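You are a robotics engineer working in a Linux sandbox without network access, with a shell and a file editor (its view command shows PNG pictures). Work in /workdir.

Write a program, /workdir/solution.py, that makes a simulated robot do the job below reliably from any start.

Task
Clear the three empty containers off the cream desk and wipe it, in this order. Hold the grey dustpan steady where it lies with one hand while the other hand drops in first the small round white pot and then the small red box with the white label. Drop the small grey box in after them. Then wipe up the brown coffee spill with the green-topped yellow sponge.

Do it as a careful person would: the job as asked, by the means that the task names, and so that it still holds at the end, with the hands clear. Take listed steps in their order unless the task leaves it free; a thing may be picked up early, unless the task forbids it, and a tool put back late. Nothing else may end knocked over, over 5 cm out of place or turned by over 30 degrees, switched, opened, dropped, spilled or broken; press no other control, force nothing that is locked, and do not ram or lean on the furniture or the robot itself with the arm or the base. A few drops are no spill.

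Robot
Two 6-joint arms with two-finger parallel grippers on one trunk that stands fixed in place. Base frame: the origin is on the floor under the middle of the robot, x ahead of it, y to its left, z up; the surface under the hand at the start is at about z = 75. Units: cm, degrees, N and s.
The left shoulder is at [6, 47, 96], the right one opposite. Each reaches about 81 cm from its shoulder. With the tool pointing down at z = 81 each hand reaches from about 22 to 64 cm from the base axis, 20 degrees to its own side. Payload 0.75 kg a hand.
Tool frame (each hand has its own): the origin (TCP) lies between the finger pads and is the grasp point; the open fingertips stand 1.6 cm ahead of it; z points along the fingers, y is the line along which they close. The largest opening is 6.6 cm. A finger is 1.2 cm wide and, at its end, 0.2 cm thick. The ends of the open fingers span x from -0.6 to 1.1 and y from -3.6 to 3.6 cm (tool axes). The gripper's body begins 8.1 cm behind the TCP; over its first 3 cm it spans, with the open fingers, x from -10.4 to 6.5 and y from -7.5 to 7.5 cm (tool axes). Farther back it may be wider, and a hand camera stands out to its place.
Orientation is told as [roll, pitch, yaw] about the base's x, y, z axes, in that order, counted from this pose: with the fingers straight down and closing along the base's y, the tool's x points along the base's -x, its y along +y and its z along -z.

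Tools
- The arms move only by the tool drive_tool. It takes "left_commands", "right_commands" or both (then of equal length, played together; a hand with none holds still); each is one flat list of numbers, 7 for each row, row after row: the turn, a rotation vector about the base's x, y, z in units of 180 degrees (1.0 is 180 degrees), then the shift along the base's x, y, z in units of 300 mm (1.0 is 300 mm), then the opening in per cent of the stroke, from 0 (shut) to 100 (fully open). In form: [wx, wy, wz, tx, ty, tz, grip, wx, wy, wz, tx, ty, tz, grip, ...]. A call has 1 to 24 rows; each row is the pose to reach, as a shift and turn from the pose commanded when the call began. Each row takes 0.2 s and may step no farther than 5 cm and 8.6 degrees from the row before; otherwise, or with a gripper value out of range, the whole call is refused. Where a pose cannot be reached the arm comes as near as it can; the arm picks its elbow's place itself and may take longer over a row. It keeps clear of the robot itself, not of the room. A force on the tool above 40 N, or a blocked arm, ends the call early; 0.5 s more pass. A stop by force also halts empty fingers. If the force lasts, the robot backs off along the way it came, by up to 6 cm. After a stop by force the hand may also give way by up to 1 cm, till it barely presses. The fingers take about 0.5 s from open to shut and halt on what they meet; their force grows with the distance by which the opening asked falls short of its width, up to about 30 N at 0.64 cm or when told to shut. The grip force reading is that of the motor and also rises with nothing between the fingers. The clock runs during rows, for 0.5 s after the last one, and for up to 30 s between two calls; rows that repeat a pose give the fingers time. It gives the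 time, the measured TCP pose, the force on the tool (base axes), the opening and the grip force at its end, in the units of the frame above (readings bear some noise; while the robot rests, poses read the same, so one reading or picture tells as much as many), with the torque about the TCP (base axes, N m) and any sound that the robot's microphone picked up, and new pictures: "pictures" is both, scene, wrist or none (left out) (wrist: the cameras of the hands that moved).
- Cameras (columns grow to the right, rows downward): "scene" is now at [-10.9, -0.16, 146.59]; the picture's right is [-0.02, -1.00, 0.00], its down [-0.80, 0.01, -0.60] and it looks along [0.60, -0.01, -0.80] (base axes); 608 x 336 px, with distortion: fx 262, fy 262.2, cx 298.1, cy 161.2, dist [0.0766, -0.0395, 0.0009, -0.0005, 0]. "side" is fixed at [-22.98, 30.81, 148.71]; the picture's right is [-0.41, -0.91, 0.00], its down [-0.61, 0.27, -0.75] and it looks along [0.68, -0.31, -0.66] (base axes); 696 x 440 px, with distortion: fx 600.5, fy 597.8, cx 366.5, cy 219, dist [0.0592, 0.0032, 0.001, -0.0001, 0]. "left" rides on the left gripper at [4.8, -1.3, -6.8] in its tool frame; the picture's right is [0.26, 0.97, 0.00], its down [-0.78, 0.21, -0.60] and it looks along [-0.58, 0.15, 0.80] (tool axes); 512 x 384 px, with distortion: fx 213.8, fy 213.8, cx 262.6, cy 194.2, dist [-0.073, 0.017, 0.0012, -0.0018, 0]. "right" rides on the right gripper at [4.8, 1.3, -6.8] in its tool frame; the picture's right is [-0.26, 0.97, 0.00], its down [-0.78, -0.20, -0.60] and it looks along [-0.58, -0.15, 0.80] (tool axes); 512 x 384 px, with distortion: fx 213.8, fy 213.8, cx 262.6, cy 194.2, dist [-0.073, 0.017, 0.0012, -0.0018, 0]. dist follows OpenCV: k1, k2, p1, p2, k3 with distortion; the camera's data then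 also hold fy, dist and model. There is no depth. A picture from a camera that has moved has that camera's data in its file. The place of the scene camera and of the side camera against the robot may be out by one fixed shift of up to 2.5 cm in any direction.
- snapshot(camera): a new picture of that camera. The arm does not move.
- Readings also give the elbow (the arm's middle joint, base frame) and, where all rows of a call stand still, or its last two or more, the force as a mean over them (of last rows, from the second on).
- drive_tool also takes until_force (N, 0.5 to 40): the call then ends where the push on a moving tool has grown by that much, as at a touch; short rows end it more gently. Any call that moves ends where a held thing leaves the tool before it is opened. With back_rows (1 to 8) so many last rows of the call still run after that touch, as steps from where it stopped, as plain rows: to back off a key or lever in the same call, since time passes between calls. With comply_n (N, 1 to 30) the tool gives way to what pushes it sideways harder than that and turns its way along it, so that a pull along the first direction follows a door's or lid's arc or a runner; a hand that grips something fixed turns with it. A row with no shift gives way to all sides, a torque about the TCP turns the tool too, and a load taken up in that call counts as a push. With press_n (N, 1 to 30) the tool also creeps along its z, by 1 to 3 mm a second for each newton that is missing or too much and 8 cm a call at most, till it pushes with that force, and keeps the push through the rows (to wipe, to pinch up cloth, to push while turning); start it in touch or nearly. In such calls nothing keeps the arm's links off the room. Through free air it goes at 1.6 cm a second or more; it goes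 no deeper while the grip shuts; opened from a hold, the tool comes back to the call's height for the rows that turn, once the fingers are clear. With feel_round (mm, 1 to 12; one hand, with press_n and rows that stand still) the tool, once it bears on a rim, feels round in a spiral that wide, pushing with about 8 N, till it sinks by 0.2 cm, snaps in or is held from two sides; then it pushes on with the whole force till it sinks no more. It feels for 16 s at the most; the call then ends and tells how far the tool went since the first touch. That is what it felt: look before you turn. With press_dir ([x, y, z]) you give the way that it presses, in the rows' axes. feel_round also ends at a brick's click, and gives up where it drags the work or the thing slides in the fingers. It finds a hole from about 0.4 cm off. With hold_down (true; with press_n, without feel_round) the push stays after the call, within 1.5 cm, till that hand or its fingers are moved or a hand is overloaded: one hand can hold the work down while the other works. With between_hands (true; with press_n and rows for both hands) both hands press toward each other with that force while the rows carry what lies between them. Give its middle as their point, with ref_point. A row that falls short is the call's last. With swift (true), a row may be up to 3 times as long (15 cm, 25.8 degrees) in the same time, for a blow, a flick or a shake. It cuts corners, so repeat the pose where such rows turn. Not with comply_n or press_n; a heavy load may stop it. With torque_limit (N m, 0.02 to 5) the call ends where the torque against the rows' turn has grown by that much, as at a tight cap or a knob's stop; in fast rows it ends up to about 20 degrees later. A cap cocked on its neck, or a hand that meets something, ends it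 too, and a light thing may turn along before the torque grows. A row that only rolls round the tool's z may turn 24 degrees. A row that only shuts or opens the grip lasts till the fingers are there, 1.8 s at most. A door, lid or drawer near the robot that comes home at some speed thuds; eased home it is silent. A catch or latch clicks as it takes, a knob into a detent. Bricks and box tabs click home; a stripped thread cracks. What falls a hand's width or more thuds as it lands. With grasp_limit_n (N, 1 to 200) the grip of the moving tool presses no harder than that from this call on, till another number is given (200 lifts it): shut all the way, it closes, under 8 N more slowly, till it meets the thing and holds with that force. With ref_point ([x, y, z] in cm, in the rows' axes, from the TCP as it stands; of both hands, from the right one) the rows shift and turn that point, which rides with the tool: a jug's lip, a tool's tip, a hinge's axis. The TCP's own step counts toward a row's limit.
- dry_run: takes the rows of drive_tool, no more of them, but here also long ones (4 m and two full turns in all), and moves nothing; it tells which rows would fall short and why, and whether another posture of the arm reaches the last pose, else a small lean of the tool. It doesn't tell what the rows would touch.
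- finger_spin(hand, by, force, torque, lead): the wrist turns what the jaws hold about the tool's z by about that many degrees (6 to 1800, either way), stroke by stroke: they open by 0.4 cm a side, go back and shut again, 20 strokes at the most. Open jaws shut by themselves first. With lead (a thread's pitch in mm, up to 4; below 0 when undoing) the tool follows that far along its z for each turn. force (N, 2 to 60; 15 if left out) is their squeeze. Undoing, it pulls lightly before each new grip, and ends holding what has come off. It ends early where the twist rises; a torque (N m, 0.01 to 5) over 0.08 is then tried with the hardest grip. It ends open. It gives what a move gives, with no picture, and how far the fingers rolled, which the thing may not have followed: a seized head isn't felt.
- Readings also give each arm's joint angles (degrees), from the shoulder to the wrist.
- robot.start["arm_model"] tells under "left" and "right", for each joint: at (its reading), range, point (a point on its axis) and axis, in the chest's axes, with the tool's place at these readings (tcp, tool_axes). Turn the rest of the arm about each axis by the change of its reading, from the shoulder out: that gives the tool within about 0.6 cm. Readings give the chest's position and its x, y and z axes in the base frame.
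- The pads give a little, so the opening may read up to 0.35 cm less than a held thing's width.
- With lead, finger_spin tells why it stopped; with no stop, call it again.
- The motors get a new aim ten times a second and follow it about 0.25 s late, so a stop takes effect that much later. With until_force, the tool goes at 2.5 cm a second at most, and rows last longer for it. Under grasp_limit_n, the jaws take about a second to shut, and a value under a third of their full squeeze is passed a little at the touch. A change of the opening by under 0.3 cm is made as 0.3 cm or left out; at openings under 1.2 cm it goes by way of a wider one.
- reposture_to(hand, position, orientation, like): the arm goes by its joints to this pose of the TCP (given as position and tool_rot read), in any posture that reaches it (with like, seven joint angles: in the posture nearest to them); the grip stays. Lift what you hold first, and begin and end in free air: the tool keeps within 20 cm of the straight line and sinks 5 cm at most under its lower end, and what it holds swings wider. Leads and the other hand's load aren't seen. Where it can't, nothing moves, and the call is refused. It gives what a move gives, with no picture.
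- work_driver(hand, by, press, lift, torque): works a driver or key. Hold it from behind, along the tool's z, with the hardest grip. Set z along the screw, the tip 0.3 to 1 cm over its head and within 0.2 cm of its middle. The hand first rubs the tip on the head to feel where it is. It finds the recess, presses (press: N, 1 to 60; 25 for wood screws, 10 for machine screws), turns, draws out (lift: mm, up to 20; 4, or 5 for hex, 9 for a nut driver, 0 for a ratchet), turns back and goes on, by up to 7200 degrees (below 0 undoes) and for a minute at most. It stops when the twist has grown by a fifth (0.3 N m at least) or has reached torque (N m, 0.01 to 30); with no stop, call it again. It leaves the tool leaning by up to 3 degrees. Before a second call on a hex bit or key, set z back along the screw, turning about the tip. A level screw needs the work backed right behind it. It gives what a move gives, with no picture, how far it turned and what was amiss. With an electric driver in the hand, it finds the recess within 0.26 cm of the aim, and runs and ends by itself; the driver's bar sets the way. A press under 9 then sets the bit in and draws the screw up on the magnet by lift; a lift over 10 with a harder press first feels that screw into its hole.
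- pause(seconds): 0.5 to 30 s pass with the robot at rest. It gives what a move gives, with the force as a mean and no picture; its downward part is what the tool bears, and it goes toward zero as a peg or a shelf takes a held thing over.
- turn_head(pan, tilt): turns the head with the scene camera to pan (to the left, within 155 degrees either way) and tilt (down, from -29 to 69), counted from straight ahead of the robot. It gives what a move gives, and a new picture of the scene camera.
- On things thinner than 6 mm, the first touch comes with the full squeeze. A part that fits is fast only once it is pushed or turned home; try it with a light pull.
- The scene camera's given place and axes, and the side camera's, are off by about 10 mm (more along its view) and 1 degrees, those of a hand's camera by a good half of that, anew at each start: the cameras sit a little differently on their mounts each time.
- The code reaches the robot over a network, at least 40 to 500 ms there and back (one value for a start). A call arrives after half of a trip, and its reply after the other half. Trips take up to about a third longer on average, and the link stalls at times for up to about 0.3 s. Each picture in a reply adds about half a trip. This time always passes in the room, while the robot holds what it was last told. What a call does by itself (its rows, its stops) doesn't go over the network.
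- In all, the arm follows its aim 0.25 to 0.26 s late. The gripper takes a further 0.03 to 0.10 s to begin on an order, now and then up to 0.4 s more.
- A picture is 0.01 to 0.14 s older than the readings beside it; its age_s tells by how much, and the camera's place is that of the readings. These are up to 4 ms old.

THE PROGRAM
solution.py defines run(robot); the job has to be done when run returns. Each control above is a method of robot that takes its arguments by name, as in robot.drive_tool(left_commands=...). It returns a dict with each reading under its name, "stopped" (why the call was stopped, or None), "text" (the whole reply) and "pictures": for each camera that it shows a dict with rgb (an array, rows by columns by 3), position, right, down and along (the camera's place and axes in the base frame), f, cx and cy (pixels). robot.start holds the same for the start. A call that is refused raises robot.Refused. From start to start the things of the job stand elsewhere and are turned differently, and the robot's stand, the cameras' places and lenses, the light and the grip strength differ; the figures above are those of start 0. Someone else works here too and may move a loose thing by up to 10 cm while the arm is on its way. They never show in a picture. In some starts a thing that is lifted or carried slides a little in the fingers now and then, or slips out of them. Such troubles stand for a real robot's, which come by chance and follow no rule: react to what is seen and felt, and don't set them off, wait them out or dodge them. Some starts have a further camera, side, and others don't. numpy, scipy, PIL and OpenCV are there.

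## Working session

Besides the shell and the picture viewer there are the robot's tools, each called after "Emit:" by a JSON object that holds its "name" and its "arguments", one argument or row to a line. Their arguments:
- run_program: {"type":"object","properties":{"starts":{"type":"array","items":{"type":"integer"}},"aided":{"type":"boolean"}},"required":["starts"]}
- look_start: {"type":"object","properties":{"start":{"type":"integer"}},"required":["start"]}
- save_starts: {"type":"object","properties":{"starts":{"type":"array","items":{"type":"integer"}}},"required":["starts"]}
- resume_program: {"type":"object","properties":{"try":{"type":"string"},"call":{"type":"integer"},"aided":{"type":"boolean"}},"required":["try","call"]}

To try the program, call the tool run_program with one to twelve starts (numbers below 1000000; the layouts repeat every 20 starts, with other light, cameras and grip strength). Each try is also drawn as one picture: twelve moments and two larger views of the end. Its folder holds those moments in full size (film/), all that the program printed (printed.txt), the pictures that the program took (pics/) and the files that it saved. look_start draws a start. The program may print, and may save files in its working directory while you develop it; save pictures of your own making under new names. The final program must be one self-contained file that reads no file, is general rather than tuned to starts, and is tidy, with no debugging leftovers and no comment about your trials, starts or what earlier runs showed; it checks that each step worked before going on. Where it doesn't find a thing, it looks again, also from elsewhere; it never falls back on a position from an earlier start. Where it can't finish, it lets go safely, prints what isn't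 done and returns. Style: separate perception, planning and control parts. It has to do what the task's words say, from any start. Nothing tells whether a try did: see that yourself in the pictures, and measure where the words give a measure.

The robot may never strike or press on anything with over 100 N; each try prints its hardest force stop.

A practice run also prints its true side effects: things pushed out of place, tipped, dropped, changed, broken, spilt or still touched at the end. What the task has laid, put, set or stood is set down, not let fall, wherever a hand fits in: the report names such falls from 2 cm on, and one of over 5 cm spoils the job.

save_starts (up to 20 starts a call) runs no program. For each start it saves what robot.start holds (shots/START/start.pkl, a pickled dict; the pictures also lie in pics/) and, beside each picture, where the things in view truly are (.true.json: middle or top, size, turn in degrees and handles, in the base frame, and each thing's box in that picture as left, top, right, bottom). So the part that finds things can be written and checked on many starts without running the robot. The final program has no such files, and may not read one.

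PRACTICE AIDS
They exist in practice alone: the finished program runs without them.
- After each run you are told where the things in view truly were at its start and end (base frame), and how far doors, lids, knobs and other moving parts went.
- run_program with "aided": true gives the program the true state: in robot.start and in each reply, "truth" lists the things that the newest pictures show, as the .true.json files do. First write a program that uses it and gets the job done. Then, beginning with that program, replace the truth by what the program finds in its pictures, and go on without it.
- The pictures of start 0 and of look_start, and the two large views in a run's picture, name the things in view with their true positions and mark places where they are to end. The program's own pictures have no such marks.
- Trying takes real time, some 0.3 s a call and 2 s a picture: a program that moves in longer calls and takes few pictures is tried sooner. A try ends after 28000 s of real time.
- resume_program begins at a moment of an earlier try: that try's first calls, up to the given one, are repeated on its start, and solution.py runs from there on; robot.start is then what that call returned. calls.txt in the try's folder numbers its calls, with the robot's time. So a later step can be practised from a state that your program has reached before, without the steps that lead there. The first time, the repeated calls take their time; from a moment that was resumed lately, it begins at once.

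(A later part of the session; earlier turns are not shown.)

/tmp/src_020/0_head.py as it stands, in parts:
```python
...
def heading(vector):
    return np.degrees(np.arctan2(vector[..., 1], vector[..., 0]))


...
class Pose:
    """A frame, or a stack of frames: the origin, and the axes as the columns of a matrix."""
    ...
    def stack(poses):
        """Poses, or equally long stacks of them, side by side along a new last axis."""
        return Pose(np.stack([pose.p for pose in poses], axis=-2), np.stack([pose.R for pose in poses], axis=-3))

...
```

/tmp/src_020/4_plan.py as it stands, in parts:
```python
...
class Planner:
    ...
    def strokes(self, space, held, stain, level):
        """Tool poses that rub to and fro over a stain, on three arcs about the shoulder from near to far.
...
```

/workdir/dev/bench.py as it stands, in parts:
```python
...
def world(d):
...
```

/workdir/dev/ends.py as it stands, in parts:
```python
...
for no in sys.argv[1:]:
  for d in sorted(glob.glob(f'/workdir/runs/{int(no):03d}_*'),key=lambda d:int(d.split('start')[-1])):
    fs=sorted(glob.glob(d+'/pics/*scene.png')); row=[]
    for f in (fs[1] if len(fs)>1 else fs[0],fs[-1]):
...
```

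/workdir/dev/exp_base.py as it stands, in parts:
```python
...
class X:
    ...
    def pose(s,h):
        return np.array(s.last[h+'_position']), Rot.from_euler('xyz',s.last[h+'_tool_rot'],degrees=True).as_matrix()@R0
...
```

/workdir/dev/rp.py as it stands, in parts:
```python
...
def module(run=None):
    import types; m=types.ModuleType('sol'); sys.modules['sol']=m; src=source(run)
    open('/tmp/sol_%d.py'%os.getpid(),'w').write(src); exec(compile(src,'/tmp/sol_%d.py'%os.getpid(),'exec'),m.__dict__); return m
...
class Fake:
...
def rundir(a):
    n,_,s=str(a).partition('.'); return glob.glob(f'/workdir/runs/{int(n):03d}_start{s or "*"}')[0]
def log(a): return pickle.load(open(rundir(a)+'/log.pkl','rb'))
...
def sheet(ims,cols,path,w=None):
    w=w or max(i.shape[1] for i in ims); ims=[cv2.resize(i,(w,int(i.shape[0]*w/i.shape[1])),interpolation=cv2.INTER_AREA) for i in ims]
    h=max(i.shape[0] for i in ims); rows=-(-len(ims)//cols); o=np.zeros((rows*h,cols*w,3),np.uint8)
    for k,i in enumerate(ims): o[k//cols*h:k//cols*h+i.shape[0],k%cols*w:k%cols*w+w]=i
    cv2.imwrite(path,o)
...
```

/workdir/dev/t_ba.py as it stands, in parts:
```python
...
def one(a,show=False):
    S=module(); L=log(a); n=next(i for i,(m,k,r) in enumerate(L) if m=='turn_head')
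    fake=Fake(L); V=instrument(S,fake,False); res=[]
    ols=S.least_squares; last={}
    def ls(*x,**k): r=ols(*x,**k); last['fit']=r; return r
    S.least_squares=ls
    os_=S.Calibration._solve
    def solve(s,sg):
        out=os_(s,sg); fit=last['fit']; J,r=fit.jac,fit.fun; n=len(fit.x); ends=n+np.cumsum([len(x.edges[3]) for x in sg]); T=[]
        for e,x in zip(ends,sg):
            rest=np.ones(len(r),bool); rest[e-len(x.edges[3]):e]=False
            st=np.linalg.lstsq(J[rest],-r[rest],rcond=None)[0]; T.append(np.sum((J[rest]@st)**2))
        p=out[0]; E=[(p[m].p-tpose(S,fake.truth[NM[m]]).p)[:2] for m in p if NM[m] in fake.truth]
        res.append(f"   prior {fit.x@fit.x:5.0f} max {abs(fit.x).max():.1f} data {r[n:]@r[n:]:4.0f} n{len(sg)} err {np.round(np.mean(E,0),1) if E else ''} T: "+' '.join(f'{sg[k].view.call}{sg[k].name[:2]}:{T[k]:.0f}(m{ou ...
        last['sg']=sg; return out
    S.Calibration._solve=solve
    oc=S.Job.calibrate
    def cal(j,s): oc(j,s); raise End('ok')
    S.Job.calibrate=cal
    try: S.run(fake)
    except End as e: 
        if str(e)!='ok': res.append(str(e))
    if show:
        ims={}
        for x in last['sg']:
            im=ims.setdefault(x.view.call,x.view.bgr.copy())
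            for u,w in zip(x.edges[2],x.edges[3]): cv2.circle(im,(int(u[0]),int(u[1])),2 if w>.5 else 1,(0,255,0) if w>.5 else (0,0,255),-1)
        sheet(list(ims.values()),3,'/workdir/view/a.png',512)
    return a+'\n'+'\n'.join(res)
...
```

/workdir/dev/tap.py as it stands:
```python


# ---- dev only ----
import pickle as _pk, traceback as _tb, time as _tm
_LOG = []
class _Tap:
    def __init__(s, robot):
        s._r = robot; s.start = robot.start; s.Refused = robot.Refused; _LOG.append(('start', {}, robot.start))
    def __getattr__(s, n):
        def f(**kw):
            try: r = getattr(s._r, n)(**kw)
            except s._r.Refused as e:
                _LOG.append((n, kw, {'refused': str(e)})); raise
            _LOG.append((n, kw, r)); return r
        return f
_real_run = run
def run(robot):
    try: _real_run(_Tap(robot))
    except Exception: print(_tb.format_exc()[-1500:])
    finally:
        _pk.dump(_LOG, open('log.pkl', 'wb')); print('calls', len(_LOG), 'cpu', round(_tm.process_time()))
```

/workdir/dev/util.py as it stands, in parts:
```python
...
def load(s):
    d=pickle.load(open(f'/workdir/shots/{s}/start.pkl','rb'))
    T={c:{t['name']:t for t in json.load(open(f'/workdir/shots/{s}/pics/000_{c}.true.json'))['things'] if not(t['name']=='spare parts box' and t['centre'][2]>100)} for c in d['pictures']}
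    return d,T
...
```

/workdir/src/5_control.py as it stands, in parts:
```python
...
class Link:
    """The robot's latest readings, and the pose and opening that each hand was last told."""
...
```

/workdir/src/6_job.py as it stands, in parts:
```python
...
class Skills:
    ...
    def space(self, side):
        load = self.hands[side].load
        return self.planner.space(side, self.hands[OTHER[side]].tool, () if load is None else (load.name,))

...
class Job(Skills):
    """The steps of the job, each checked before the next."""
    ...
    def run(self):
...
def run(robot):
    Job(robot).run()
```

View /workdir/view/b.png

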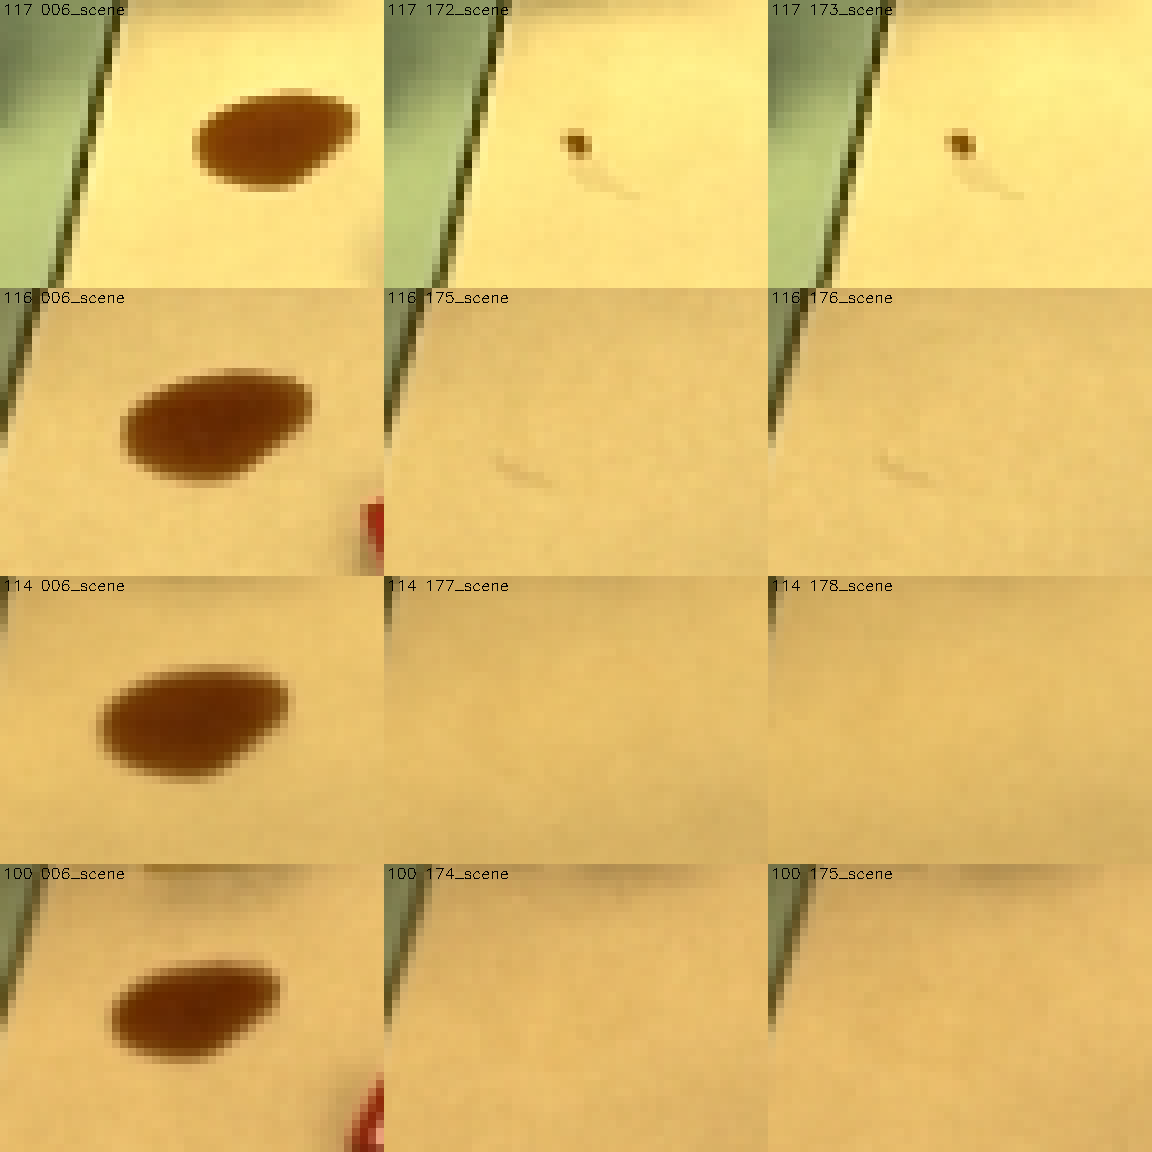

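```bash
cd /workdir; grep -n "class View" solution.py; sed -n '/^class View/,/^def like_coffee/p' solution.py | head -220; grep -n -A4 "^def like_coffee" solution.py; cat dev/rp.py
```

```text
144:class View:
class View:
    """A picture, its camera, and its colours measured against the cream desk top."""

    def __init__(self, picture, source="scene", tool=None):
        self.source, self.tool = source, tool
        self.height_doubt = 0.01 if source == "scene" else 0.4      # how far a thing may seem off the desk
        axes = np.array([picture["right"], picture["down"], picture["along"]], float).T
        self.told = Pose(np.array(picture["position"], float), Rotation.from_matrix(axes).as_matrix())
        self.camera = self.told
        self.focal = np.array([picture["f"], picture.get("fy", picture["f"])])
        self.centre = np.array([picture["cx"], picture["cy"]])
        self.lens = np.array(picture.get("dist", np.zeros(5)), float)
        rgb = cv2.GaussianBlur(picture["rgb"].astype(np.float32), (0, 0), 0.7)
        self.size = np.array(rgb.shape[1::-1])
        desk = self._desk_colour(rgb)
        self.relative = rgb / desk
        self.brightness = self.relative.mean(axis=2)
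        logs = np.log((rgb + 6) / (desk + 6))
        self.light = logs[..., :2].mean(axis=2)
        self.redness = logs[..., 0] - logs[..., 1]
        self.blueness = logs[..., 2] - logs[..., 1]
        self.hidden = np.zeros(self.light.shape, np.float32)

    @staticmethod
    def _desk_colour(rgb):
        pixels = rgb[::3, ::3].reshape(-1, 3)
        red, green, blue = np.log(pixels + 4).T
        bright = pixels[:, 1] > 0.65 * np.percentile(pixels[:, 1], 97)
        cream = bright & (red - green > -0.02) & (blue - green < -0.3)
        return np.median(pixels[cream if cream.sum() > 50 else bright], axis=0)

    def balance(self, pixels):
        """Take the colour at these pixels for the desk's own, if enough of them look like it."""
        measures = np.array([sample(image, pixels) for image in (self.light, self.redness, self.blueness)])
        bare = like_desk(*measures) > 0.5
        if bare.sum() > 20:
            light, red, blue = np.median(measures[:, bare], axis=1)
            self.light, self.redness, self.blueness = self.light - light, self.redness - red, self.blueness - blue

    def project(self, points, camera=None):
        local = (camera or self.camera).inward(points)
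        depth = np.maximum(local[..., 2], 0.5)
        x, y = local[..., 0] / depth, local[..., 1] / depth
        k1, k2, p1, p2, k3 = self.lens
        r2 = np.minimum(x * x + y * y, 2.2)
        radial = 1 + r2 * (k1 + r2 * (k2 + r2 * k3))
        bent = np.stack([x * radial + 2 * p1 * x * y + p2 * (r2 + 2 * x * x),
                         y * radial + 2 * p2 * x * y + p1 * (r2 + 2 * y * y)], axis=-1)
        return bent * self.focal + self.centre

    def scale_at(self, point):
        """Pixels per cm at a point."""
        return self.focal[0] / max(self.camera.inward(point)[2], 3.0)

    def frames(self, pixels, border=2):
        return ((pixels >= border) & (pixels < self.size - 1 - border)).all(axis=-1)

    def shows(self, pixels, border=2):
        return self.frames(pixels, border) & (sample(self.hidden, pixels) < 0.3)

    def hide_pixels(self, pixels, margin=1):
        """Leave the convex hull of these pixels out of all later searches."""
        hull = cv2.convexHull(np.clip(pixels, -2000, 2000).round().astype(np.int32))
        cv2.fillConvexPoly(self.hidden, hull, 1.0)
        cv2.polylines(self.hidden, [hull], True, 1.0, max(1, 2 * int(margin)))

    def hide(self, points, margin=1):
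        if self.camera.inward(points)[:, 2].max() > 3:
            self.hide_pixels(self.project(points), margin)

    def show_only(self, points):
        """Leave out all but the convex hull of these points."""
        before, self.hidden = self.hidden, np.zeros_like(self.hidden)
        self.hide(points, 0)
        self.hidden = np.maximum(before, 1 - self.hidden)

    def hide_spheres(self, centres, radii):
        ahead = self.camera.inward(centres)[:, 2] > radii + 1
        for centre, radius in zip(centres[ahead], radii[ahead]):
            self.hide(centre + radius * np.vstack([np.eye(3), -np.eye(3), 0.6 * block(2, 2, 1, -1)]))

    def copy(self):
        """The same view, with a mask of its own."""
        twin = copy.copy(self)
        twin.hidden = self.hidden.copy()
        return twin


class TopView:
    """A view redrawn as seen from above on a level plane; rows run along x, columns along y."""

    def __init__(self, view, low, high, z, cell):
        self.low, self.cell = np.asarray(low, float), cell
        xs, ys = np.meshgrid(*(np.arange(a, b, cell) for a, b in zip(low, high)), indexing="ij")
        self.points = np.stack([xs, ys, np.full_like(xs, z)], axis=-1)
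        self.pixels = view.project(self.points).astype(np.float32)
        self.seen = view.shows(self.pixels) & (view.camera.inward(self.points)[..., 2] > 2)

    def of(self, image):
        return cv2.remap(np.asarray(image, np.float32), self.pixels, None, cv2.INTER_LINEAR) * self.seen

    def blur(self, image, cm):
        return cv2.GaussianBlur(np.asarray(image, np.float32), (0, 0), cm / self.cell)

    def peaks(self, image, count, least):
        tops = (image >= cv2.dilate(image, np.ones((7, 7), np.uint8))) & (image > least)
        return np.argwhere(tops)[np.argsort(-image[tops])[:count]]


# ---- What the things look like ---------------------------------------------------------

def like_desk(light, red, blue):
    return ramp(light, -0.95, -0.7) * ramp(abs(red - 0.02), 0.24, 0.16) * ramp(abs(blue), 0.35, 0.2)


def like_red(light, red, blue):
    return ramp(red, 0.13, 0.4) * ramp(blue, -0.28, -0.1)


def like_green(light, red, blue):
    return ramp(red, -0.15, -0.35) * ramp(light, -0.6, -0.9)


def like_neutral(red, blue):
    return ramp(blue, 0.03, 0.13) * ramp(red, -0.19, -0.12) * ramp(red, 0.3, 0.2)


def like_grey(light, red, blue):
    return like_neutral(red, blue) * ramp(light, -0.2, -0.4) * ramp(light, -1.45, -1.2)


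def like_white(light, red, blue):
    return like_neutral(red, blue) * ramp(light, -0.8, -0.55)


def like_coffee(light, red, blue):
279:def like_coffee(light, red, blue):
280-    return ramp(blue, -0.2, -0.5) * ramp(red, 0.1, 0.3)
281-
282-
283-def block(length, width, top, bottom=0.0, rounding=0.0):
"""replay a run's log offline with the current (or the run's own) source"""
import sys,pickle,glob,time,os; sys.path.insert(0,'/workdir/dev')
import numpy as np, cv2
def source(run=None):
    if run: 
        s=open(run+'/solution.py').read(); return s.split('# ---- dev only ----')[0]
    return ''.join(open(f).read() for f in sorted(glob.glob('/workdir/src/*.py')))
def module(run=None):
    import types; m=types.ModuleType('sol'); sys.modules['sol']=m; src=source(run)
    open('/tmp/sol_%d.py'%os.getpid(),'w').write(src); exec(compile(src,'/tmp/sol_%d.py'%os.getpid(),'exec'),m.__dict__); return m
class End(BaseException): pass
class Fake:
    class Refused(Exception): pass
    def __init__(s,L,strict=False): s.L=L; s.start=L[0][2]; s.i=0; s.strict=strict; s.truth={}; s.note(s.start); s.warned=False
    def note(s,r):
        for t in r.get('truth',[]):
            if t['centre'][2]<108 or t['name']!='spare parts box': s.truth[t['name']]=t
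    def __getattr__(s,n):
        def f(**kw):
            s.i+=1
            if s.i>=len(s.L): raise End('log ends')
            m,k,r=s.L[s.i]
            if m!=n or set(k)!=set(kw) or k.get('camera')!=kw.get('camera'): raise End(f'diverged at {s.i}: {m} {list(k)} vs {n} {list(kw)}')
            if 'refused' in r: raise s.Refused(r['refused'])
            s.note(r); return r
        return f
def rundir(a):
    n,_,s=str(a).partition('.'); return glob.glob(f'/workdir/runs/{int(n):03d}_start{s or "*"}')[0]
def log(a): return pickle.load(open(rundir(a)+'/log.pkl','rb'))
NM={'white pot':'tablet pot','red box':'spare parts box','grey box':'washer box','sponge':'sponge','dustpan':'dustpan','spray bottle':'alcohol spray bottle'}
def tpose(S,t):
    if 'size' in t:
        p=S.Pose.flat(*t['centre'][:2],t['yaw']+(90 if t['name']=='washer box' else 0))
        if t['name']=='dustpan': pass
        return p
    c=np.array(t['corners'])[:,:2]; e=max([c[1]-c[0],c[2]-c[1]],key=np.linalg.norm)
    return S.Pose.flat(*t['centre'][:2],S.heading(e))
def draw(S,im,view,shape,pose,f=1,col=(255,0,255)):
    try:
        for u in (S.outline(view,shape.parts,pose).pixels if hasattr(S,"Outline") else S.outline(view,shape,pose)[1]):
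            if abs(u).max()<3000: cv2.circle(im,(int((u[0]+.5)*f),int((u[1]+.5)*f)),1,col,-1)
    except Exception as e: pass
def sheet(ims,cols,path,w=None):
    w=w or max(i.shape[1] for i in ims); ims=[cv2.resize(i,(w,int(i.shape[0]*w/i.shape[1])),interpolation=cv2.INTER_AREA) for i in ims]
    h=max(i.shape[0] for i in ims); rows=-(-len(ims)//cols); o=np.zeros((rows*h,cols*w,3),np.uint8)
    for k,i in enumerate(ims): o[k//cols*h:k//cols*h+i.shape[0],k%cols*w:k%cols*w+w]=i
    cv2.imwrite(path,o)
def instrument(S,fake,verbose=True):
    """keeps views with pictures; prints estimates against truth"""
    VIEWS=[]; oi=S.View.__init__
    def init(s,pic,*a,**k):
        oi(s,pic,*a,**k); s.bgr=pic['rgb'][:,:,::-1].copy(); s.call=fake.i; VIEWS.append(s); s.marks=[]
    S.View.__init__=init
    def err(n,pose):
        t=fake.truth.get(NM[n])
        if t is None: return f'{n[:5]} {pose.p[0]:.1f},{pose.p[1]:.1f},{pose.p[2]-75:.1f},{pose.yaw:.0f}'
        q=tpose(S,t); e=pose.p-q.p; per=S.SHAPES[n][0].period
        return f'{n[:5]} e{e[0]:+.1f},{e[1]:+.1f},{e[2]:+.1f},{S.wrap(pose.yaw-q.yaw,per) if per else 0:+.0f}'
    os_=S.Calibration._solve
    def solve(s,sg):
        t=time.time(); out=os_(s,sg); p,m=out[:2]
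        if verbose:
            print(f'[{fake.i}] BA {time.time()-t:.1f}s',' | '.join(err(n,q) for n,q in p.items()))
            print('   ',' '.join(f'{x.view.call}{x.name[:2]}:{y:.2f}' for x,y in zip(sg,m)))
            for k,e in s.errors.items(): print('   ',k,' '.join(str(np.round(e[i:i+3]*(57.3 if i%6 else 1),1)) for i in range(0,len(e),3)))
        return out
    S.Calibration._solve=solve
    op=S.World.place
    def place(s,x):
        op(s,x)
        if verbose and x.view.call==fake.i: print(f'[{fake.i}] place {x.view.source} {err(x.name,x.pose)} s{x.score:.2f} c{x.coverage:.2f} {x.shape.size if x.shape is not S.SHAPES[x.name][0] else ""} {"IN PAN" if x.name in s.cleared else ""}')
        x.view.marks.append((x.shape,x.pose,(0,255,0)))
    S.World.place=place
    oc=S.World.close_up
    def cu(s,view,n,exp):
        p=oc(s,view,n,exp)
        if verbose: print(f'[{fake.i}] close {view.source}',n,None if p is None else (err(n,p),'vs exp',np.round(p.p-exp.p,2),round(float(S.wrap(p.yaw-exp.yaw)),1)))
        view.marks.append((s.things[n].shape,exp,(0,160,255)))
        if p is not None: view.marks.append((s.things[n].shape,p,(255,0,255)))
        return p
    S.World.close_up=cu
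    return VIEWS
def pictures(S,VIEWS):
    out=[]
    for v in VIEWS:
        im=v.bgr.copy(); e=cv2.Canny((v.hidden*255).astype(np.uint8),50,100)>0; im[e]=(255,255,0)
        for sh,p,c in v.marks: draw(S,im,v,sh,p,1,c)
        cv2.putText(im,f'{v.call} {v.source}',(4,16),0,.55,(0,255,255),2); out.append(im)
    return out
if __name__=='__main__':
    a=sys.argv[1]; S=module(rundir(a) if 'own' in sys.argv else None); fake=Fake(log(a)); V=instrument(S,fake); t=time.time()
    try: S.run(fake)
    except End as e: print('END',e)
    print('cpu',round(time.time()-t))
    ims=pictures(S,V)
    for k in range(0,len(ims),12): sheet(ims[k:k+12],4,f'/workdir/view/rp{k//12}.png',480)
```

```bash
cd /workdir; ls runs | tr '\n' ' '; echo; ls runs/*/log.pkl | wc -l; cat build.sh; ls src dev; sed -n '/^def sponge_grasps/,/^@dataclass/p' solution.py; sed -n '/^class Hand/,/^class Stuck/p' solution.py
```

```text
002_start0 003_start0 004_start0 005_start0 006_start0 008_start5 009_start0 010_start0 011_start0 012_start1 012_start3 012_start6 012_start8 013_start1 014_start1 015_start21 015_start23 015_start24 015_start25 015_start26 015_start27 015_start28 015_start29 015_start30 015_start31 015_start32 015_start33 016_start24 017_start25 018_start25 019_start14 019_start15 019_start16 019_start17 019_start18 019_start19 019_start44 019_start45 019_start46 019_start47 019_start48 019_start51 020_start40 020_start41 020_start43 020_start49 020_start50 020_start52 020_start53 020_start54 020_start55 020_start57 020_start66 020_start68 021_start41 021_start52 021_start63 021_start64 021_start65 021_start67 021_start69 021_start70 021_start71 021_start73 022_start100 022_start101 022_start103 022_start105 022_start106 022_start108 022_start114 022_start115 022_start116 022_start117 
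61
#!/bin/sh
cd /workdir
cat src/*.py > solution.py
[ "$1" = trouble ] && cat dev/trouble.py >> solution.py
[ "$1" = final ] || cat dev/tap.py >> solution.py
python -m py_compile solution.py && python -m pyflakes solution.py 2>/dev/null
awk 'length>120{print FILENAME": "FNR}' src/*.py
true
dev:
armmodel.py
at.py
bench.py
calls.py
e2.py
e3.py
e4.py
e5.py
e6.py
e7.py
e8.py
ed.py
ends.py
events.py
exp2_base.py
exp_base.py
feat.py
fing.py
fingfit.py
lay.py
mkdata.py
mkres.py
pics.py
raw.py
relerr.py
rp.py
show.py
t_arm.py
t_ba.py
t_bot.py
t_col.py
t_dbg.py
t_err.py
t_flip.py
t_green.py
t_handle.py
t_inpan.py
t_label.py
t_lag.py
t_panmove.py
t_panmove2.py
t_phantom.py
t_plan.py
t_pot.py
t_pot2.py
t_room.py
t_scene.py
t_scores.py
t_shape.py
t_spo.py
t_why.py
tap.py
trace.py
trouble.py
truecam.py
util.py
x1.py
x2.py

src:
0_head.py
1_percept.py
2_calib.py
3_world.py
4_plan.py
5_control.py
6_job.py
def sponge_grasps(shape, bite=2.6):
    """The sponge is as wide as the open hand, so it is pinched at a corner, which enters the fingers aslant."""
    length, width, _ = shape.size
    quarter, tilt = np.array(list(itertools.product(range(4), (0, 8, 16, 25, 35)))).T
    outward = turn("z", 45 + 90 * quarter)[..., 0]
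    tips = np.sign(outward) * [length / 2, width / 2, 0] - bite * outward + 0.7 * UP
    R = tool_axes(heading(-outward), tilt)
    tools = Pose(tips - R @ [0.25, 0, TIP_AHEAD], R)
    return Grasp.entering(tools, tools, 2 * bite, FULL_OPENING, tilt / 20, unit(UP + 0.6 * outward))


@dataclass(frozen=True)
class Hand:
    """Steers one soft arm by its readings, in true poses.

    Friction leaves the arm above its command on the way down and well below it on the way up,
    so places close to the desk are reached from above and in steps.
    """

    GRIP_FORCE, SPONGE_SQUEEZE, RESTARTS = 12.0, 1.7, 10
    RISE_LAG, BLOCKED_LAG, BLOCKED_FORCE = 2.3, 2.2, 9.0

    def __init__(self, side, link, calibration):
        self.side, self.link, self.calibration = side, link, calibration
        self.load = None

    @property
    def tool(self):
        return self.calibration.true_tool(self.side, self.link.read(self.side))

    @property
    def opening(self):
        return self.link.readings[f"{self.side}_opening"]

    @property
    def lag(self):
        """How far the hand stands above its command."""
        return self.link.read(self.side).p[2] - self.link.told[self.side].p[2]

    def drive(self, poses, **options):
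        """Drive on after a stop that may be harmless, unless the load is gone.

        A soft thing that shifts in the fingers stops a move, and so may the friction of an outstretched arm.
        """
        force_stops = 0
        for _ in range(self.RESTARTS):
            stopped, poses = self.link.drive(self.side, poses, **options)
            if not stopped:
                return
            self.check_grip()
            force_stops += "left the tool" not in stopped
            if force_stops > 1:
                break
        raise Setback(stopped)

    def travel(self, route):
        aims = self.calibration.as_read(self.side, route).shifted(TRAVEL_RAISE * UP)
        self.drive([*aims[1:], aims[-1]])

    def raise_command(self, height):
        told = self.link.told[self.side]
        self.drive([told.shifted(z * UP) for z in np.linspace(0, height, int(height / 2) + 2)[1:]])

    def rise(self, height):
        self.raise_command(max(self.lag + self.RISE_LAG, 0.0) + height)

    def follow(self, start, goals):
        """Move the command in the same way as the goals lie from a start."""
        told, start = self.link.told[self.side], self.calibration.as_read(self.side, start)
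        goals = [self.calibration.as_read(self.side, goal) for goal in goals]
        self.drive([Pose(told.p + goal.p - start.p, goal.R @ start.R.T @ told.R) for goal in goals])

    def step(self, goal):
        """Move the command by what the hand is short of a goal; false if something holds the hand up."""
        self.follow(self.tool, [goal])
        return self.lag < self.BLOCKED_LAG or self.link.readings[f"{self.side}_force"][2] < self.BLOCKED_FORCE

    def descend(self, start, goal, early_touch=0.0, tries=3):
        """Come down along the line from start to goal; a touch up to `early_touch` above it will do."""
        length = left = np.linalg.norm(goal.p - start.p)
        free = True
        while free and tries:
            left = max(left - max(1.2, 0.4 * left), 0.0)
            free = self.step(goal.towards(start, left / length))
            miss = self.tool.p - goal.p
            if left == 0:
                tries = 0 if miss[2] < 0.2 and np.linalg.norm(miss[:2]) < 0.5 else tries - 1
        if not free:
            self.raise_command(1.0)
        if self.tool.p[2] - goal.p[2] > 0.7 + early_touch:
            raise Setback(f"the {self.side} hand met something on its way down")

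    def set_opening(self, opening):
        if opening != self.link.told_opening[self.side]:
            self.link.told_opening[self.side] = opening
            self.drive([self.link.told[self.side]] * 3, grasp_limit_n=self.GRIP_FORCE)

    def grip(self, load):
        self.set_opening(self.SPONGE_SQUEEZE if load.name == SPONGE else 0.0)
        self.load = load
        self.check_grip()

    def let_go(self):
        width, self.load = self.load.grasp.width, None
        self.set_opening(min(width + FINGER_PLAY, FULL_OPENING))

    @property
    def holds(self):
        """Whether the fingers still feel their load."""
        if self.load.name == SPONGE:
            return self.link.readings[f"{self.side}_grip_force"] > 2.5
        return abs(self.opening - self.load.grasp.width) < 0.8

    def check_grip(self):
        if self.load is not None and not self.holds:
            raise Setback(f"the {self.load.name} is not held")


# ======================================================================================
# The job
# ======================================================================================

class Stuck(Exception):
```

```bash
cd /workdir; cat > dev/resid.py <<'E'
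"""python dev/resid.py RUNNO...: what is left of the spill in the last head picture"""
import sys; sys.path.insert(0,'/workdir/dev')
from rp import *
import json
tiles=[]
for no in sys.argv[1:]:
  for d in sorted(glob.glob(f'/workdir/runs/{int(no):03d}_*'),key=lambda d:int(d.split('start')[-1])):
    fs=sorted(glob.glob(d+'/pics/*scene.png'))
    if len(fs)<4: continue
    a,b=[cv2.imread(f).astype(np.float32) for f in (fs[1],fs[-1])]
    lg=np.log(cv2.GaussianBlur(a,(0,0),.7)+6); m=((lg[...,0]-lg[...,1]<-1.0)&(lg[...,2]-lg[...,1]>.45)&(a[...,2]>50)&(a[...,2]<190)).astype(np.uint8)
    m[:140]=0;m[235:]=0;m[:,:190]=0;m[:,300:]=0
    m=cv2.morphologyEx(m,cv2.MORPH_OPEN,np.ones((5,5),np.uint8)); n,l,st,c=cv2.connectedComponentsWithStats(m)
    if n<2: print(d,'no spill'); continue
    k=st[1:,4].argmax()+1; m=cv2.dilate((l==k).astype(np.uint8),np.ones((7,7),np.uint8))>0; cx,cy=c[k].round().astype(int)
    def amount(im,size):
        bl=cv2.GaussianBlur(im[...,0],(0,0),.7); bg=cv2.medianBlur(np.clip(bl,0,255).astype(np.uint8),size).astype(float)
        e=1-bl/np.maximum(bg,1); return (e*(e>.05))[m].sum(),e[m].max()
    A,_=amount(a,41); B,pk=amount(b,21)
    print(os.path.basename(d),f'{100*B/A:.1f}% peak {pk:.2f}')
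    t=np.hstack([cv2.resize(im[cy-13:cy+13,cx-17:cx+17],None,fx=3.6,fy=3.6,interpolation=cv2.INTER_CUBIC) for im in (a,b)]); t=np.clip(t,0,255).astype(np.uint8)
    cv2.putText(t,os.path.basename(d).replace('start','')+f' {100*B/A:.1f}%',(2,11),0,.4,(0,0,0),1); tiles.append(t)
sheet(tiles,6,'/workdir/view/a.png')
E
python dev/resid.py 15 19 20 21 22 | tr '\n' ';'
```

```text
015_start21 0.0% peak 0.02;015_start23 0.0% peak 0.02;015_start24 18.0% peak 0.69;015_start25 16.8% peak 0.77;015_start26 38.8% peak 0.73;015_start27 99.3% peak 0.99;015_start28 99.4% peak 0.99;015_start29 0.0% peak 0.04;015_start30 0.0% peak 0.05;015_start31 100.2% peak 0.99;015_start32 23.4% peak 0.65;015_start33 99.3% peak 0.96;019_start14 100.3% peak 0.99;019_start15 0.2% peak 0.08;019_start16 0.0% peak 0.02;019_start17 0.0% peak 0.02;019_start18 0.0% peak 0.04;019_start19 0.0% peak 0.03;019_start44 0.0% peak 0.03;019_start45 0.0% peak 0.04;019_start46 99.7% peak 0.97;019_start47 0.1% peak 0.05;019_start48 99.2% peak 0.96;019_start51 0.0% peak 0.05;020_start40 0.0% peak 0.05;020_start41 0.0% peak 0.03;020_start43 0.0% peak 0.02;020_start49 0.0% peak 0.03;020_start50 0.0% peak 0.03;020_start52 100.0% peak 0.98;020_start53 0.0% peak 0.03;020_start54 0.0% peak 0.01;020_start55 0.0% peak 0.02;020_start57 0.0% peak 0.01;020_start66 0.0% peak 0.04;020_start68 0.0% peak 0.03;021_start41 0.0% peak 0.03;021_start52 0.0% peak 0.03;021_start63 0.0% peak 0.03;021_start64 0.4% peak 0.08;021_start65 0.0% peak 0.04;021_start67 0.0% peak 0.02;021_start69 0.0% peak 0.02;021_start70 0.0% peak 0.02;021_start71 0.0% peak 0.02;021_start73 0.0% peak 0.06;022_start100 0.0% peak 0.03;022_start101 0.0% peak 0.02;022_start103 0.0% peak 0.03;022_start105 0.0% peak 0.04;022_start106 0.0% peak 0.02;022_start108 0.0% peak 0.04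;022_start114 0.0% peak 0.03;022_start115 0.0% peak 0.02;022_start116 0.2% peak 0.06;022_start117 2.6% peak 0.75;
```

View /workdir/view/a.png

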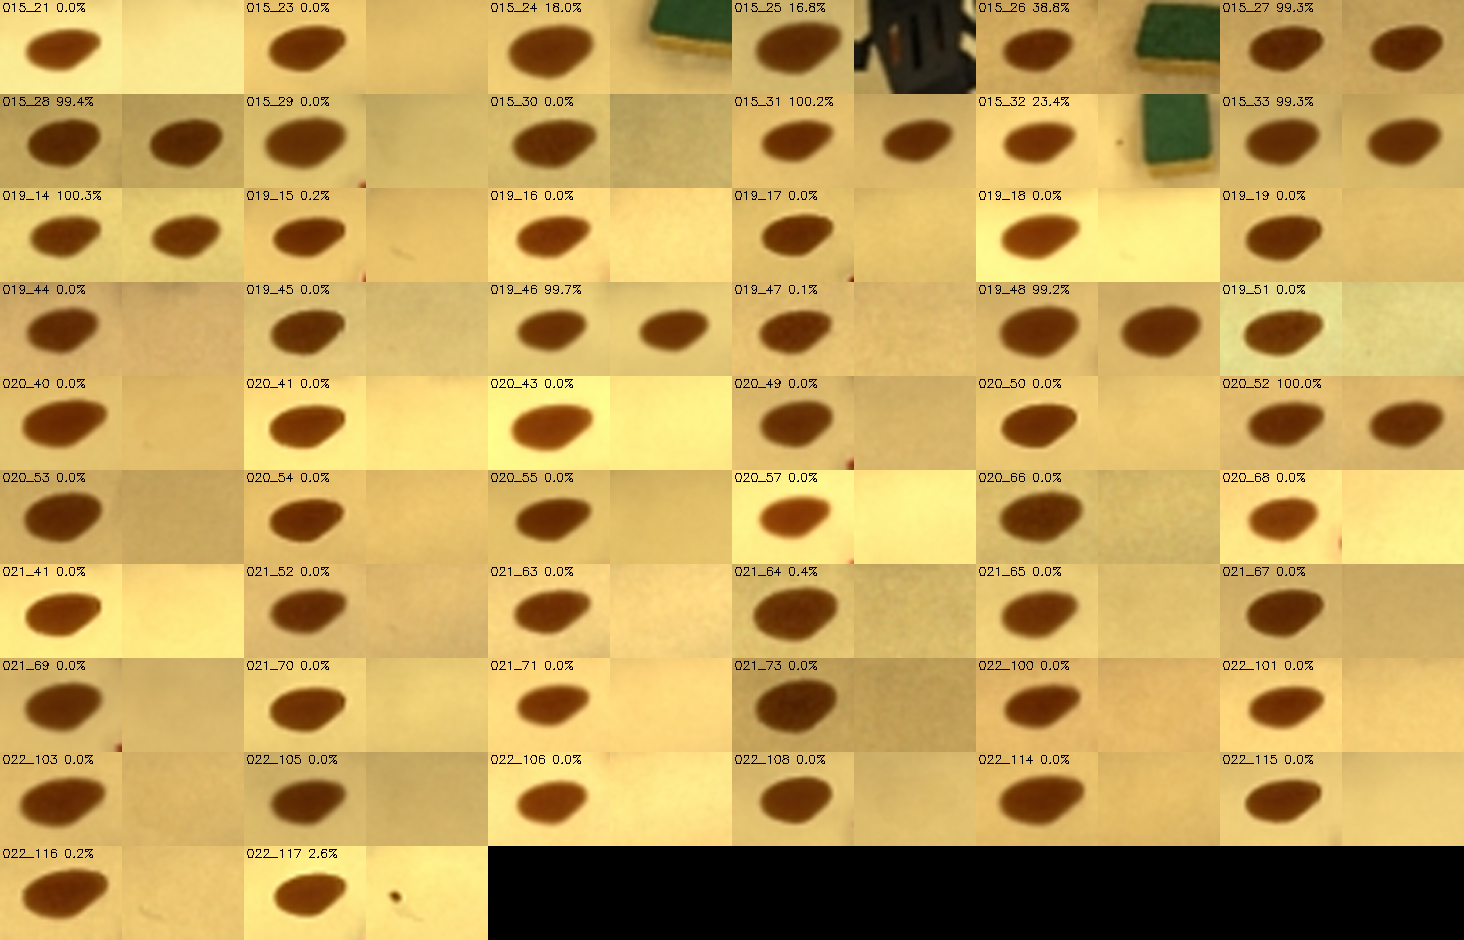

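```bash
cd /workdir; export OMP_NUM_THREADS=1 OPENBLAS_NUM_THREADS=1; cat > dev/t_wipe.py <<'E'
import sys; sys.path.insert(0,'/workdir/dev')
from rp import *
a=sys.argv[1]; S=module(rundir(a)); L=log(a); fake=Fake(L); out=[]
osc=S.Job.scrub
def scrub(s,side,stain):
    hand=s.hands[side]; held=hand.load.grasp.held; sp=s.space(side); sh=sp.arm.shoulder
    d=np.linalg.norm((stain-sh)[:,:2],axis=1); b=S.heading(stain-sh); mid=(d.max()+d.min())/2; bm=(b.max()+b.min())/2; k=np.radians(1)*mid
    pol=lambda p:(np.linalg.norm((p-sh)[...,:2],axis=-1)-mid,(S.heading(p-sh)-bm)*k)
    st=s.planner.strokes(sp,held,stain,75.25); P=S.Pose.stack(st); r,t=pol(P.p); rs,ts=pol((P@held).p)
    out.append(f'{a} {side} mid {mid:.1f} stain r±{np.ptp(d)/2:.1f} t±{np.ptp(b)/2*k:.1f} bottle {np.round(pol(s.world.things[S.BOTTLE].pose.p),0) if S.BOTTLE in s.world.things else None} held {np.round(held.p,1)}')
    for q in np.unique(rs.round(1)): m=rs.round(1)==q; out.append(f'   lane tcp r{r[m][0]:+.1f} sponge r{q:+.1f} t {ts[m].min():+.1f}..{ts[m].max():+.1f}')
    oc=S.Link._call
    def call(l,sd,rows,o):
        x=oc(l,sd,rows,o); tl=hand.tool; p=(tl@held).p; rr,tt=pol(p)
        if p[2]<77: out.append(f'     [{fake.i}] n{len(rows)} sponge r{rr:+.1f} t{tt:+.1f} z{p[2]-hand.load.origin.p[2]:+.2f} lag {hand.lag:+.1f} F {np.round(l.readings[sd+"_force"],0)}')
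        return x
    S.Link._call=call
    try: osc(s,side,stain)
    finally: S.Link._call=oc
S.Job.scrub=scrub
try: S.run(fake)
except End as e: out.append('END '+str(e))
print('\n'.join(out))
E
for a in 19.15 19.18 20.40 20.57 19.17 19.16 20.55 20.54; do python dev/t_wipe.py $a > /tmp/w_$a.txt 2>&1 & done; wait; for a in 19.15 19.18 20.40 20.57 19.17 19.16 20.55 20.54; do grep -v "^Done\|^Setback" /tmp/w_$a.txt; done
```

```text
19.15 left mid 44.6 stain r±2.8 t±2.7 bottle [-4. 18.] held [-2.7  1.1  2.3]
   lane tcp r-3.1 sponge r-0.4 t -6.7..+4.3
   lane tcp r-1.4 sponge r+1.4 t -6.7..+5.3
   lane tcp r+0.4 sponge r+3.1 t -6.7..+6.3
     [136] n1 sponge r-0.5 t-0.7 z+1.18 lag +0.6 F [-3.  2.  6.]
     [137] n1 sponge r-0.5 t-0.7 z+0.17 lag +0.6 F [-3.  2.  7.]
     [138] n24 sponge r+1.3 t-3.9 z+0.01 lag +0.4 F [-5.  2.  5.]
     [139] n24 sponge r+3.1 t+6.1 z-0.07 lag +0.3 F [-6.  2.  5.]
     [140] n4 sponge r+3.1 t+0.7 z-0.07 lag +0.3 F [-0.  2.  4.]
19.18 left mid 37.1 stain r±2.8 t±2.6 bottle [-3. 18.] held [-2.7  1.1  2.3]
   lane tcp r-3.1 sponge r-0.4 t -6.6..+4.4
   lane tcp r-1.4 sponge r+1.4 t -6.6..+5.4
   lane tcp r+0.4 sponge r+3.1 t -6.6..+5.4
     [135] n1 sponge r-0.7 t-0.5 z+1.00 lag +0.6 F [-6.  5.  6.]
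     [136] n1 sponge r-0.5 t-0.6 z+0.15 lag +0.5 F [-6.  6.  7.]
     [137] n24 sponge r+1.4 t-4.0 z+0.16 lag +0.5 F [-8.  6.  6.]
     [138] n24 sponge r+3.1 t+4.8 z+0.11 lag +0.5 F [-6.  1.  5.]
     [139] n4 sponge r+3.2 t-0.3 z+0.08 lag +0.4 F [-6.  7.  4.]
trouble sponge grey box
belief shifted grey box [-2.9 -8.8  0. ]
let fall at [43.3 29.  81.6]
20.40 left mid 37.0 stain r±2.8 t±2.7 bottle [-3. 18.] held [-2.7  1.1  2.3]
   lane tcp r-3.2 sponge r-0.5 t -6.7..+5.3
   lane tcp r-1.4 sponge r+1.4 t -6.7..+5.3
   lane tcp r+0.5 sponge r+3.2 t -6.8..+5.2
20.40 left mid 37.0 stain r±2.8 t±2.7 bottle [-3. 18.] held [-2.7 -1.1  2.3]
   lane tcp r-3.2 sponge r-0.5 t -7.8..+2.2
   lane tcp r-1.4 sponge r+1.4 t -7.8..+3.2
   lane tcp r+0.5 sponge r+3.2 t -7.7..+3.3
     [156] n1 sponge r-0.5 t-2.8 z+1.10 lag +0.6 F [ 0. -0.  7.]
     [157] n1 sponge r-0.5 t-2.8 z+0.30 lag +0.7 F [1. 0. 8.]
     [158] n24 sponge r+1.0 t-2.3 z+0.03 lag +0.4 F [-3. -0.  3.]
     [159] n23 sponge r+2.9 t-1.6 z-0.02 lag +0.4 F [-1.  4.  3.]
trouble white pot white pot
belief shifted white pot [-5.2 -3.8  0. ]
let fall at [45.6  6.6 86.3]
20.57 left mid 43.7 stain r±3.0 t±2.5 bottle [-7. 18.] held [-2.7  1.1  2.3]
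   lane tcp r-3.4 sponge r-0.6 t -6.5..+4.5
   lane tcp r-1.4 sponge r+1.4 t -6.5..+5.5
   lane tcp r+0.6 sponge r+3.4 t -6.5..+7.5
     [166] n1 sponge r-0.5 t-0.5 z+1.11 lag +0.6 F [-0.  2.  6.]
     [167] n1 sponge r-0.7 t-0.5 z+0.25 lag +0.6 F [-3.  4.  6.]
     [168] n24 sponge r+0.9 t-3.9 z-0.02 lag +0.3 F [-4.  1.  6.]
     [169] n24 sponge r+3.0 t+6.9 z-0.21 lag +0.1 F [ 3. -4.  0.]
     [170] n5 sponge r+3.0 t+1.0 z-0.18 lag +0.2 F [-4.  8.  3.]
The grey box was let go in the dustpan and is nowhere else, but it can't be made out there.
19.17 left mid 43.7 stain r±3.0 t±2.6 bottle [-7. 18.] held [-2.7  1.1  2.3]
   lane tcp r-3.4 sponge r-0.6 t -6.5..+4.5
   lane tcp r-1.4 sponge r+1.4 t -6.5..+5.5
   lane tcp r+0.6 sponge r+3.4 t -6.6..+7.4
     [161] n1 sponge r-0.6 t-0.5 z+1.51 lag +0.7 F [-2.  3.  6.]
     [162] n1 sponge r-0.8 t-0.5 z+0.20 lag +0.7 F [-6.  5.  8.]
     [163] n24 sponge r+1.4 t-3.9 z+0.10 lag +0.5 F [-8.  8.  5.]
     [164] n24 sponge r+3.4 t+6.9 z-0.00 lag +0.4 F [-6.  1.  4.]
     [165] n5 sponge r+3.5 t+0.7 z-0.02 lag +0.4 F [ 4. -2.  6.]
19.16 left mid 37.5 stain r±2.8 t±2.7 bottle [-3. 18.] held [-2.7  1.1  2.3]
   lane tcp r-3.2 sponge r-0.4 t -6.7..+4.3
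   lane tcp r-1.4 sponge r+1.4 t -6.7..+5.3
   lane tcp r+0.4 sponge r+3.2 t -6.7..+5.3
     [134] n1 sponge r-0.3 t-0.7 z+1.07 lag +0.5 F [ 4. -1.  7.]
     [135] n1 sponge r-0.4 t-0.7 z+0.33 lag +0.6 F [ 2. -2.  7.]
     [136] n24 sponge r+1.0 t-4.1 z+0.02 lag +0.3 F [-6.  3.  8.]
     [137] n24 sponge r+2.9 t+4.9 z+0.04 lag +0.3 F [ 1. -3.  5.]
     [138] n4 sponge r+2.9 t-0.4 z+0.02 lag +0.3 F [-5.  6.  5.]
trouble white pot dustpan
belief shifted dustpan [-4.9  1.1  0. ]
let fall at [53.3  9.2 85.1]
20.55 left mid 44.6 stain r±2.8 t±2.6 bottle [-4. 18.] held [-2.7  1.1  2.3]
   lane tcp r-3.2 sponge r-0.4 t -6.6..+4.4
   lane tcp r-1.4 sponge r+1.4 t -6.6..+5.4
   lane tcp r+0.4 sponge r+3.2 t -6.6..+6.4
     [168] n1 sponge r-0.7 t-0.7 z+1.32 lag +0.6 F [-8.  6.  5.]
     [169] n1 sponge r-0.4 t-0.7 z+0.27 lag +0.6 F [-8.  5.  7.]
     [170] n24 sponge r+1.6 t-4.0 z-0.01 lag +0.3 F [-5.  0.  4.]
     [171] n24 sponge r+3.4 t+6.1 z+0.10 lag +0.5 F [-6.  2.  4.]
     [172] n4 sponge r+3.5 t+0.7 z+0.06 lag +0.4 F [-3.  5.  3.]
trouble grey box sponge
let fall at [62.4 15.7 85.1]
belief shifted sponge [-3.7  2.9  0. ]
20.54 left mid 43.8 stain r±2.9 t±2.6 bottle [-7. 18.] held [-2.7 -1.1  2.3]
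   lane tcp r-3.3 sponge r-0.5 t -7.6..+2.4
   lane tcp r-1.4 sponge r+1.4 t -7.6..+3.4
   lane tcp r+0.5 sponge r+3.3 t -7.6..+6.4
     [191] n1 sponge r-0.7 t-2.6 z+1.00 lag +1.7 F [-0. -1.  6.]
     [192] n1 sponge r-0.8 t-2.6 z+0.08 lag +1.6 F [-5.  6.  8.]
     [193] n24 sponge r+1.4 t-1.9 z+0.06 lag +1.5 F [-4.  0.  5.]
     [194] n24 sponge r+3.2 t+2.8 z-0.16 lag +1.4 F [-3.  6.  4.]
     [195] n2 sponge r+3.2 t-0.1 z-0.14 lag +1.4 F [-6.  9.  6.]
```

```bash
cd /workdir; export OMP_NUM_THREADS=1 OPENBLAS_NUM_THREADS=1; grep -n "def find_spill" src/*; grep -n -A22 "^FURNITURE\|^def furniture" src/*.py | head -60; cat dev/ed.py; cat runs/022_start117/pics/173_scene.json | head -c 600; sed -n 895,923p solution.py; sed -n 1435,1450p solution.py
```

```text
src/1_percept.py:573:def find_spill(view, low, high, least_width=1.25, least_area=5.0):
src/3_world.py:6:FURNITURE = {
src/3_world.py-7-    "instruments": ((9, 70), (17, 70), (0, 33)),
src/3_world.py-8-    "tray on the instruments": ((22, 70), (17, 70), (33, 40)),
src/3_world.py-9-    "keyboard": ((45.5, 58), (-41, -3), (0, 1.8)),
src/3_world.py-10-    "shelf post": ((42.5, 45), (-46, -43.5), (0, 55)),
src/3_world.py-11-    "mouse": ((41, 52), (-57, -50), (0, 4)),
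src/3_world.py-12-    "computer": ((25.3, 66), (-79, -62.4), (0, 35.3)),
src/3_world.py-13-    "shelf": ((39.5, 70), (-61, 15), (38.5, 65)),
src/3_world.py-14-}
src/3_world.py-15-BOTTLE_AREA = ((4, 0), (28, 20))        # the strip of the next table that lies beside the desk
src/3_world.py-16-
src/3_world.py-17-
src/3_world.py-18-class World:
src/3_world.py-19-    """The things as last seen, the spill, and the desk's corner that places the furniture."""
src/3_world.py-20-
src/3_world.py-21-    SEARCH_ORDER = (PAN, BOTTLE, RED_BOX, SPONGE, GREY_BOX, POT)
src/3_world.py-22-
src/3_world.py-23-    def __init__(self):
src/3_world.py-24-        self.things = {}
src/3_world.py-25-        self.unseen = set(self.SEARCH_ORDER)    # never found yet, or gone from the known place
src/3_world.py-26-        self.tumbled = set()                    # may rest on another side than at first
src/3_world.py-27-        self.cleared = set()                    # lying in the dustpan
src/3_world.py-28-        self.corner = None
def sub(p,*pairs):
    p='/workdir/src/'+p; s=open(p).read()
    for a,b in pairs:
        assert s.count(a)==1,(p,a,s.count(a)); s=s.replace(a,b)
    open(p,'w').write(s)
def between(p,a,b,new):
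    p='/workdir/src/'+p; s=open(p).read(); i=s.index(a); j=s.index(b,i) if b else len(s); open(p,'w').write(s[:i]+new+s[j:])
{"position": [-10.72, 0.01, 146.79], "right": [0.001, -1.0, 0.0], "down": [-0.7878, -0.0008, -0.6159], "along": [0.6159, 0.0006, -0.7878], "f": 236.0, "cx": 298.1, "cy": 161.2, "fy": 236.2, "dist": [0.0766, -0.0395, 0.0009, -0.0005, 0], "model": "radial", "age_s": 0.096}    def area(self, near=(-1, -48), far=(43, 1)):
        """A rectangle measured from the desk's corner; by default, the desk's free part."""
        return self.corner + near, self.corner + far

    def balance(self, view):
        """Measure a view's colours against the part of the desk that is known to be bare."""
        if self.corner is not None:
            spots = TopView(self.masked(view), *self.area((1, -47), (42, -1)), DESK_Z, 1.5)
            view.balance(spots.pixels[spots.seen])

    def place(self, sighting):
        last = self.things.get(sighting.name, sighting)
        self.things[sighting.name] = replace(sighting, pose=sighting.turned_like(last.pose))
        self.unseen.discard(sighting.name)
        for name in self.cleared if sighting.name == PAN else ():
            self.things[name].pose = sighting.pose @ last.pose.inverse() @ self.things[name].pose

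    def is_in_pan(self, point):
        x, y, _ = self.things[PAN].pose.inward(point)
        return PAN_BACK < x < PAN_FLOOR_END - 1.5 and abs(y) < PAN_HALF_WIDTH

    def masked(self, view, *spared):
        """The view with all known things hidden but these."""
        view = view.copy()
        for name, thing in self.things.items():
            if name not in spared and name not in self.unseen:
                thing.hide_in(view)
        return view

    def space(self, side, other_tool=None, without=()):
        """The room for an arm, the other arm's tool being at a pose, with some things left out."""
        world, solids = self.world, []
        if world.corner is not None:
            solids += [Solid.spanning(Pose.flat(*world.corner, 0), *spans, 1.5) for spans in FURNITURE.values()]
            if BOTTLE not in world.things:
                solids.append(Solid.spanning(Pose.flat(*world.corner, 0), *zip(*BOTTLE_AREA), (0, 24), 0.0))
        for name, thing in world.things.items():
            if name not in without:
                solids += solids_of(name, thing.shape, thing.pose)
            elif name == PAN:
                solids += solids_of(name, thing.shape, thing.pose)[:-1]
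        other = None if other_tool is None else self.arms[OTHER[side]].spheres(other_tool, 4.0)
        return Space(self.arms[side], self.calibration, solids, other)

    def parking(self, side):
```

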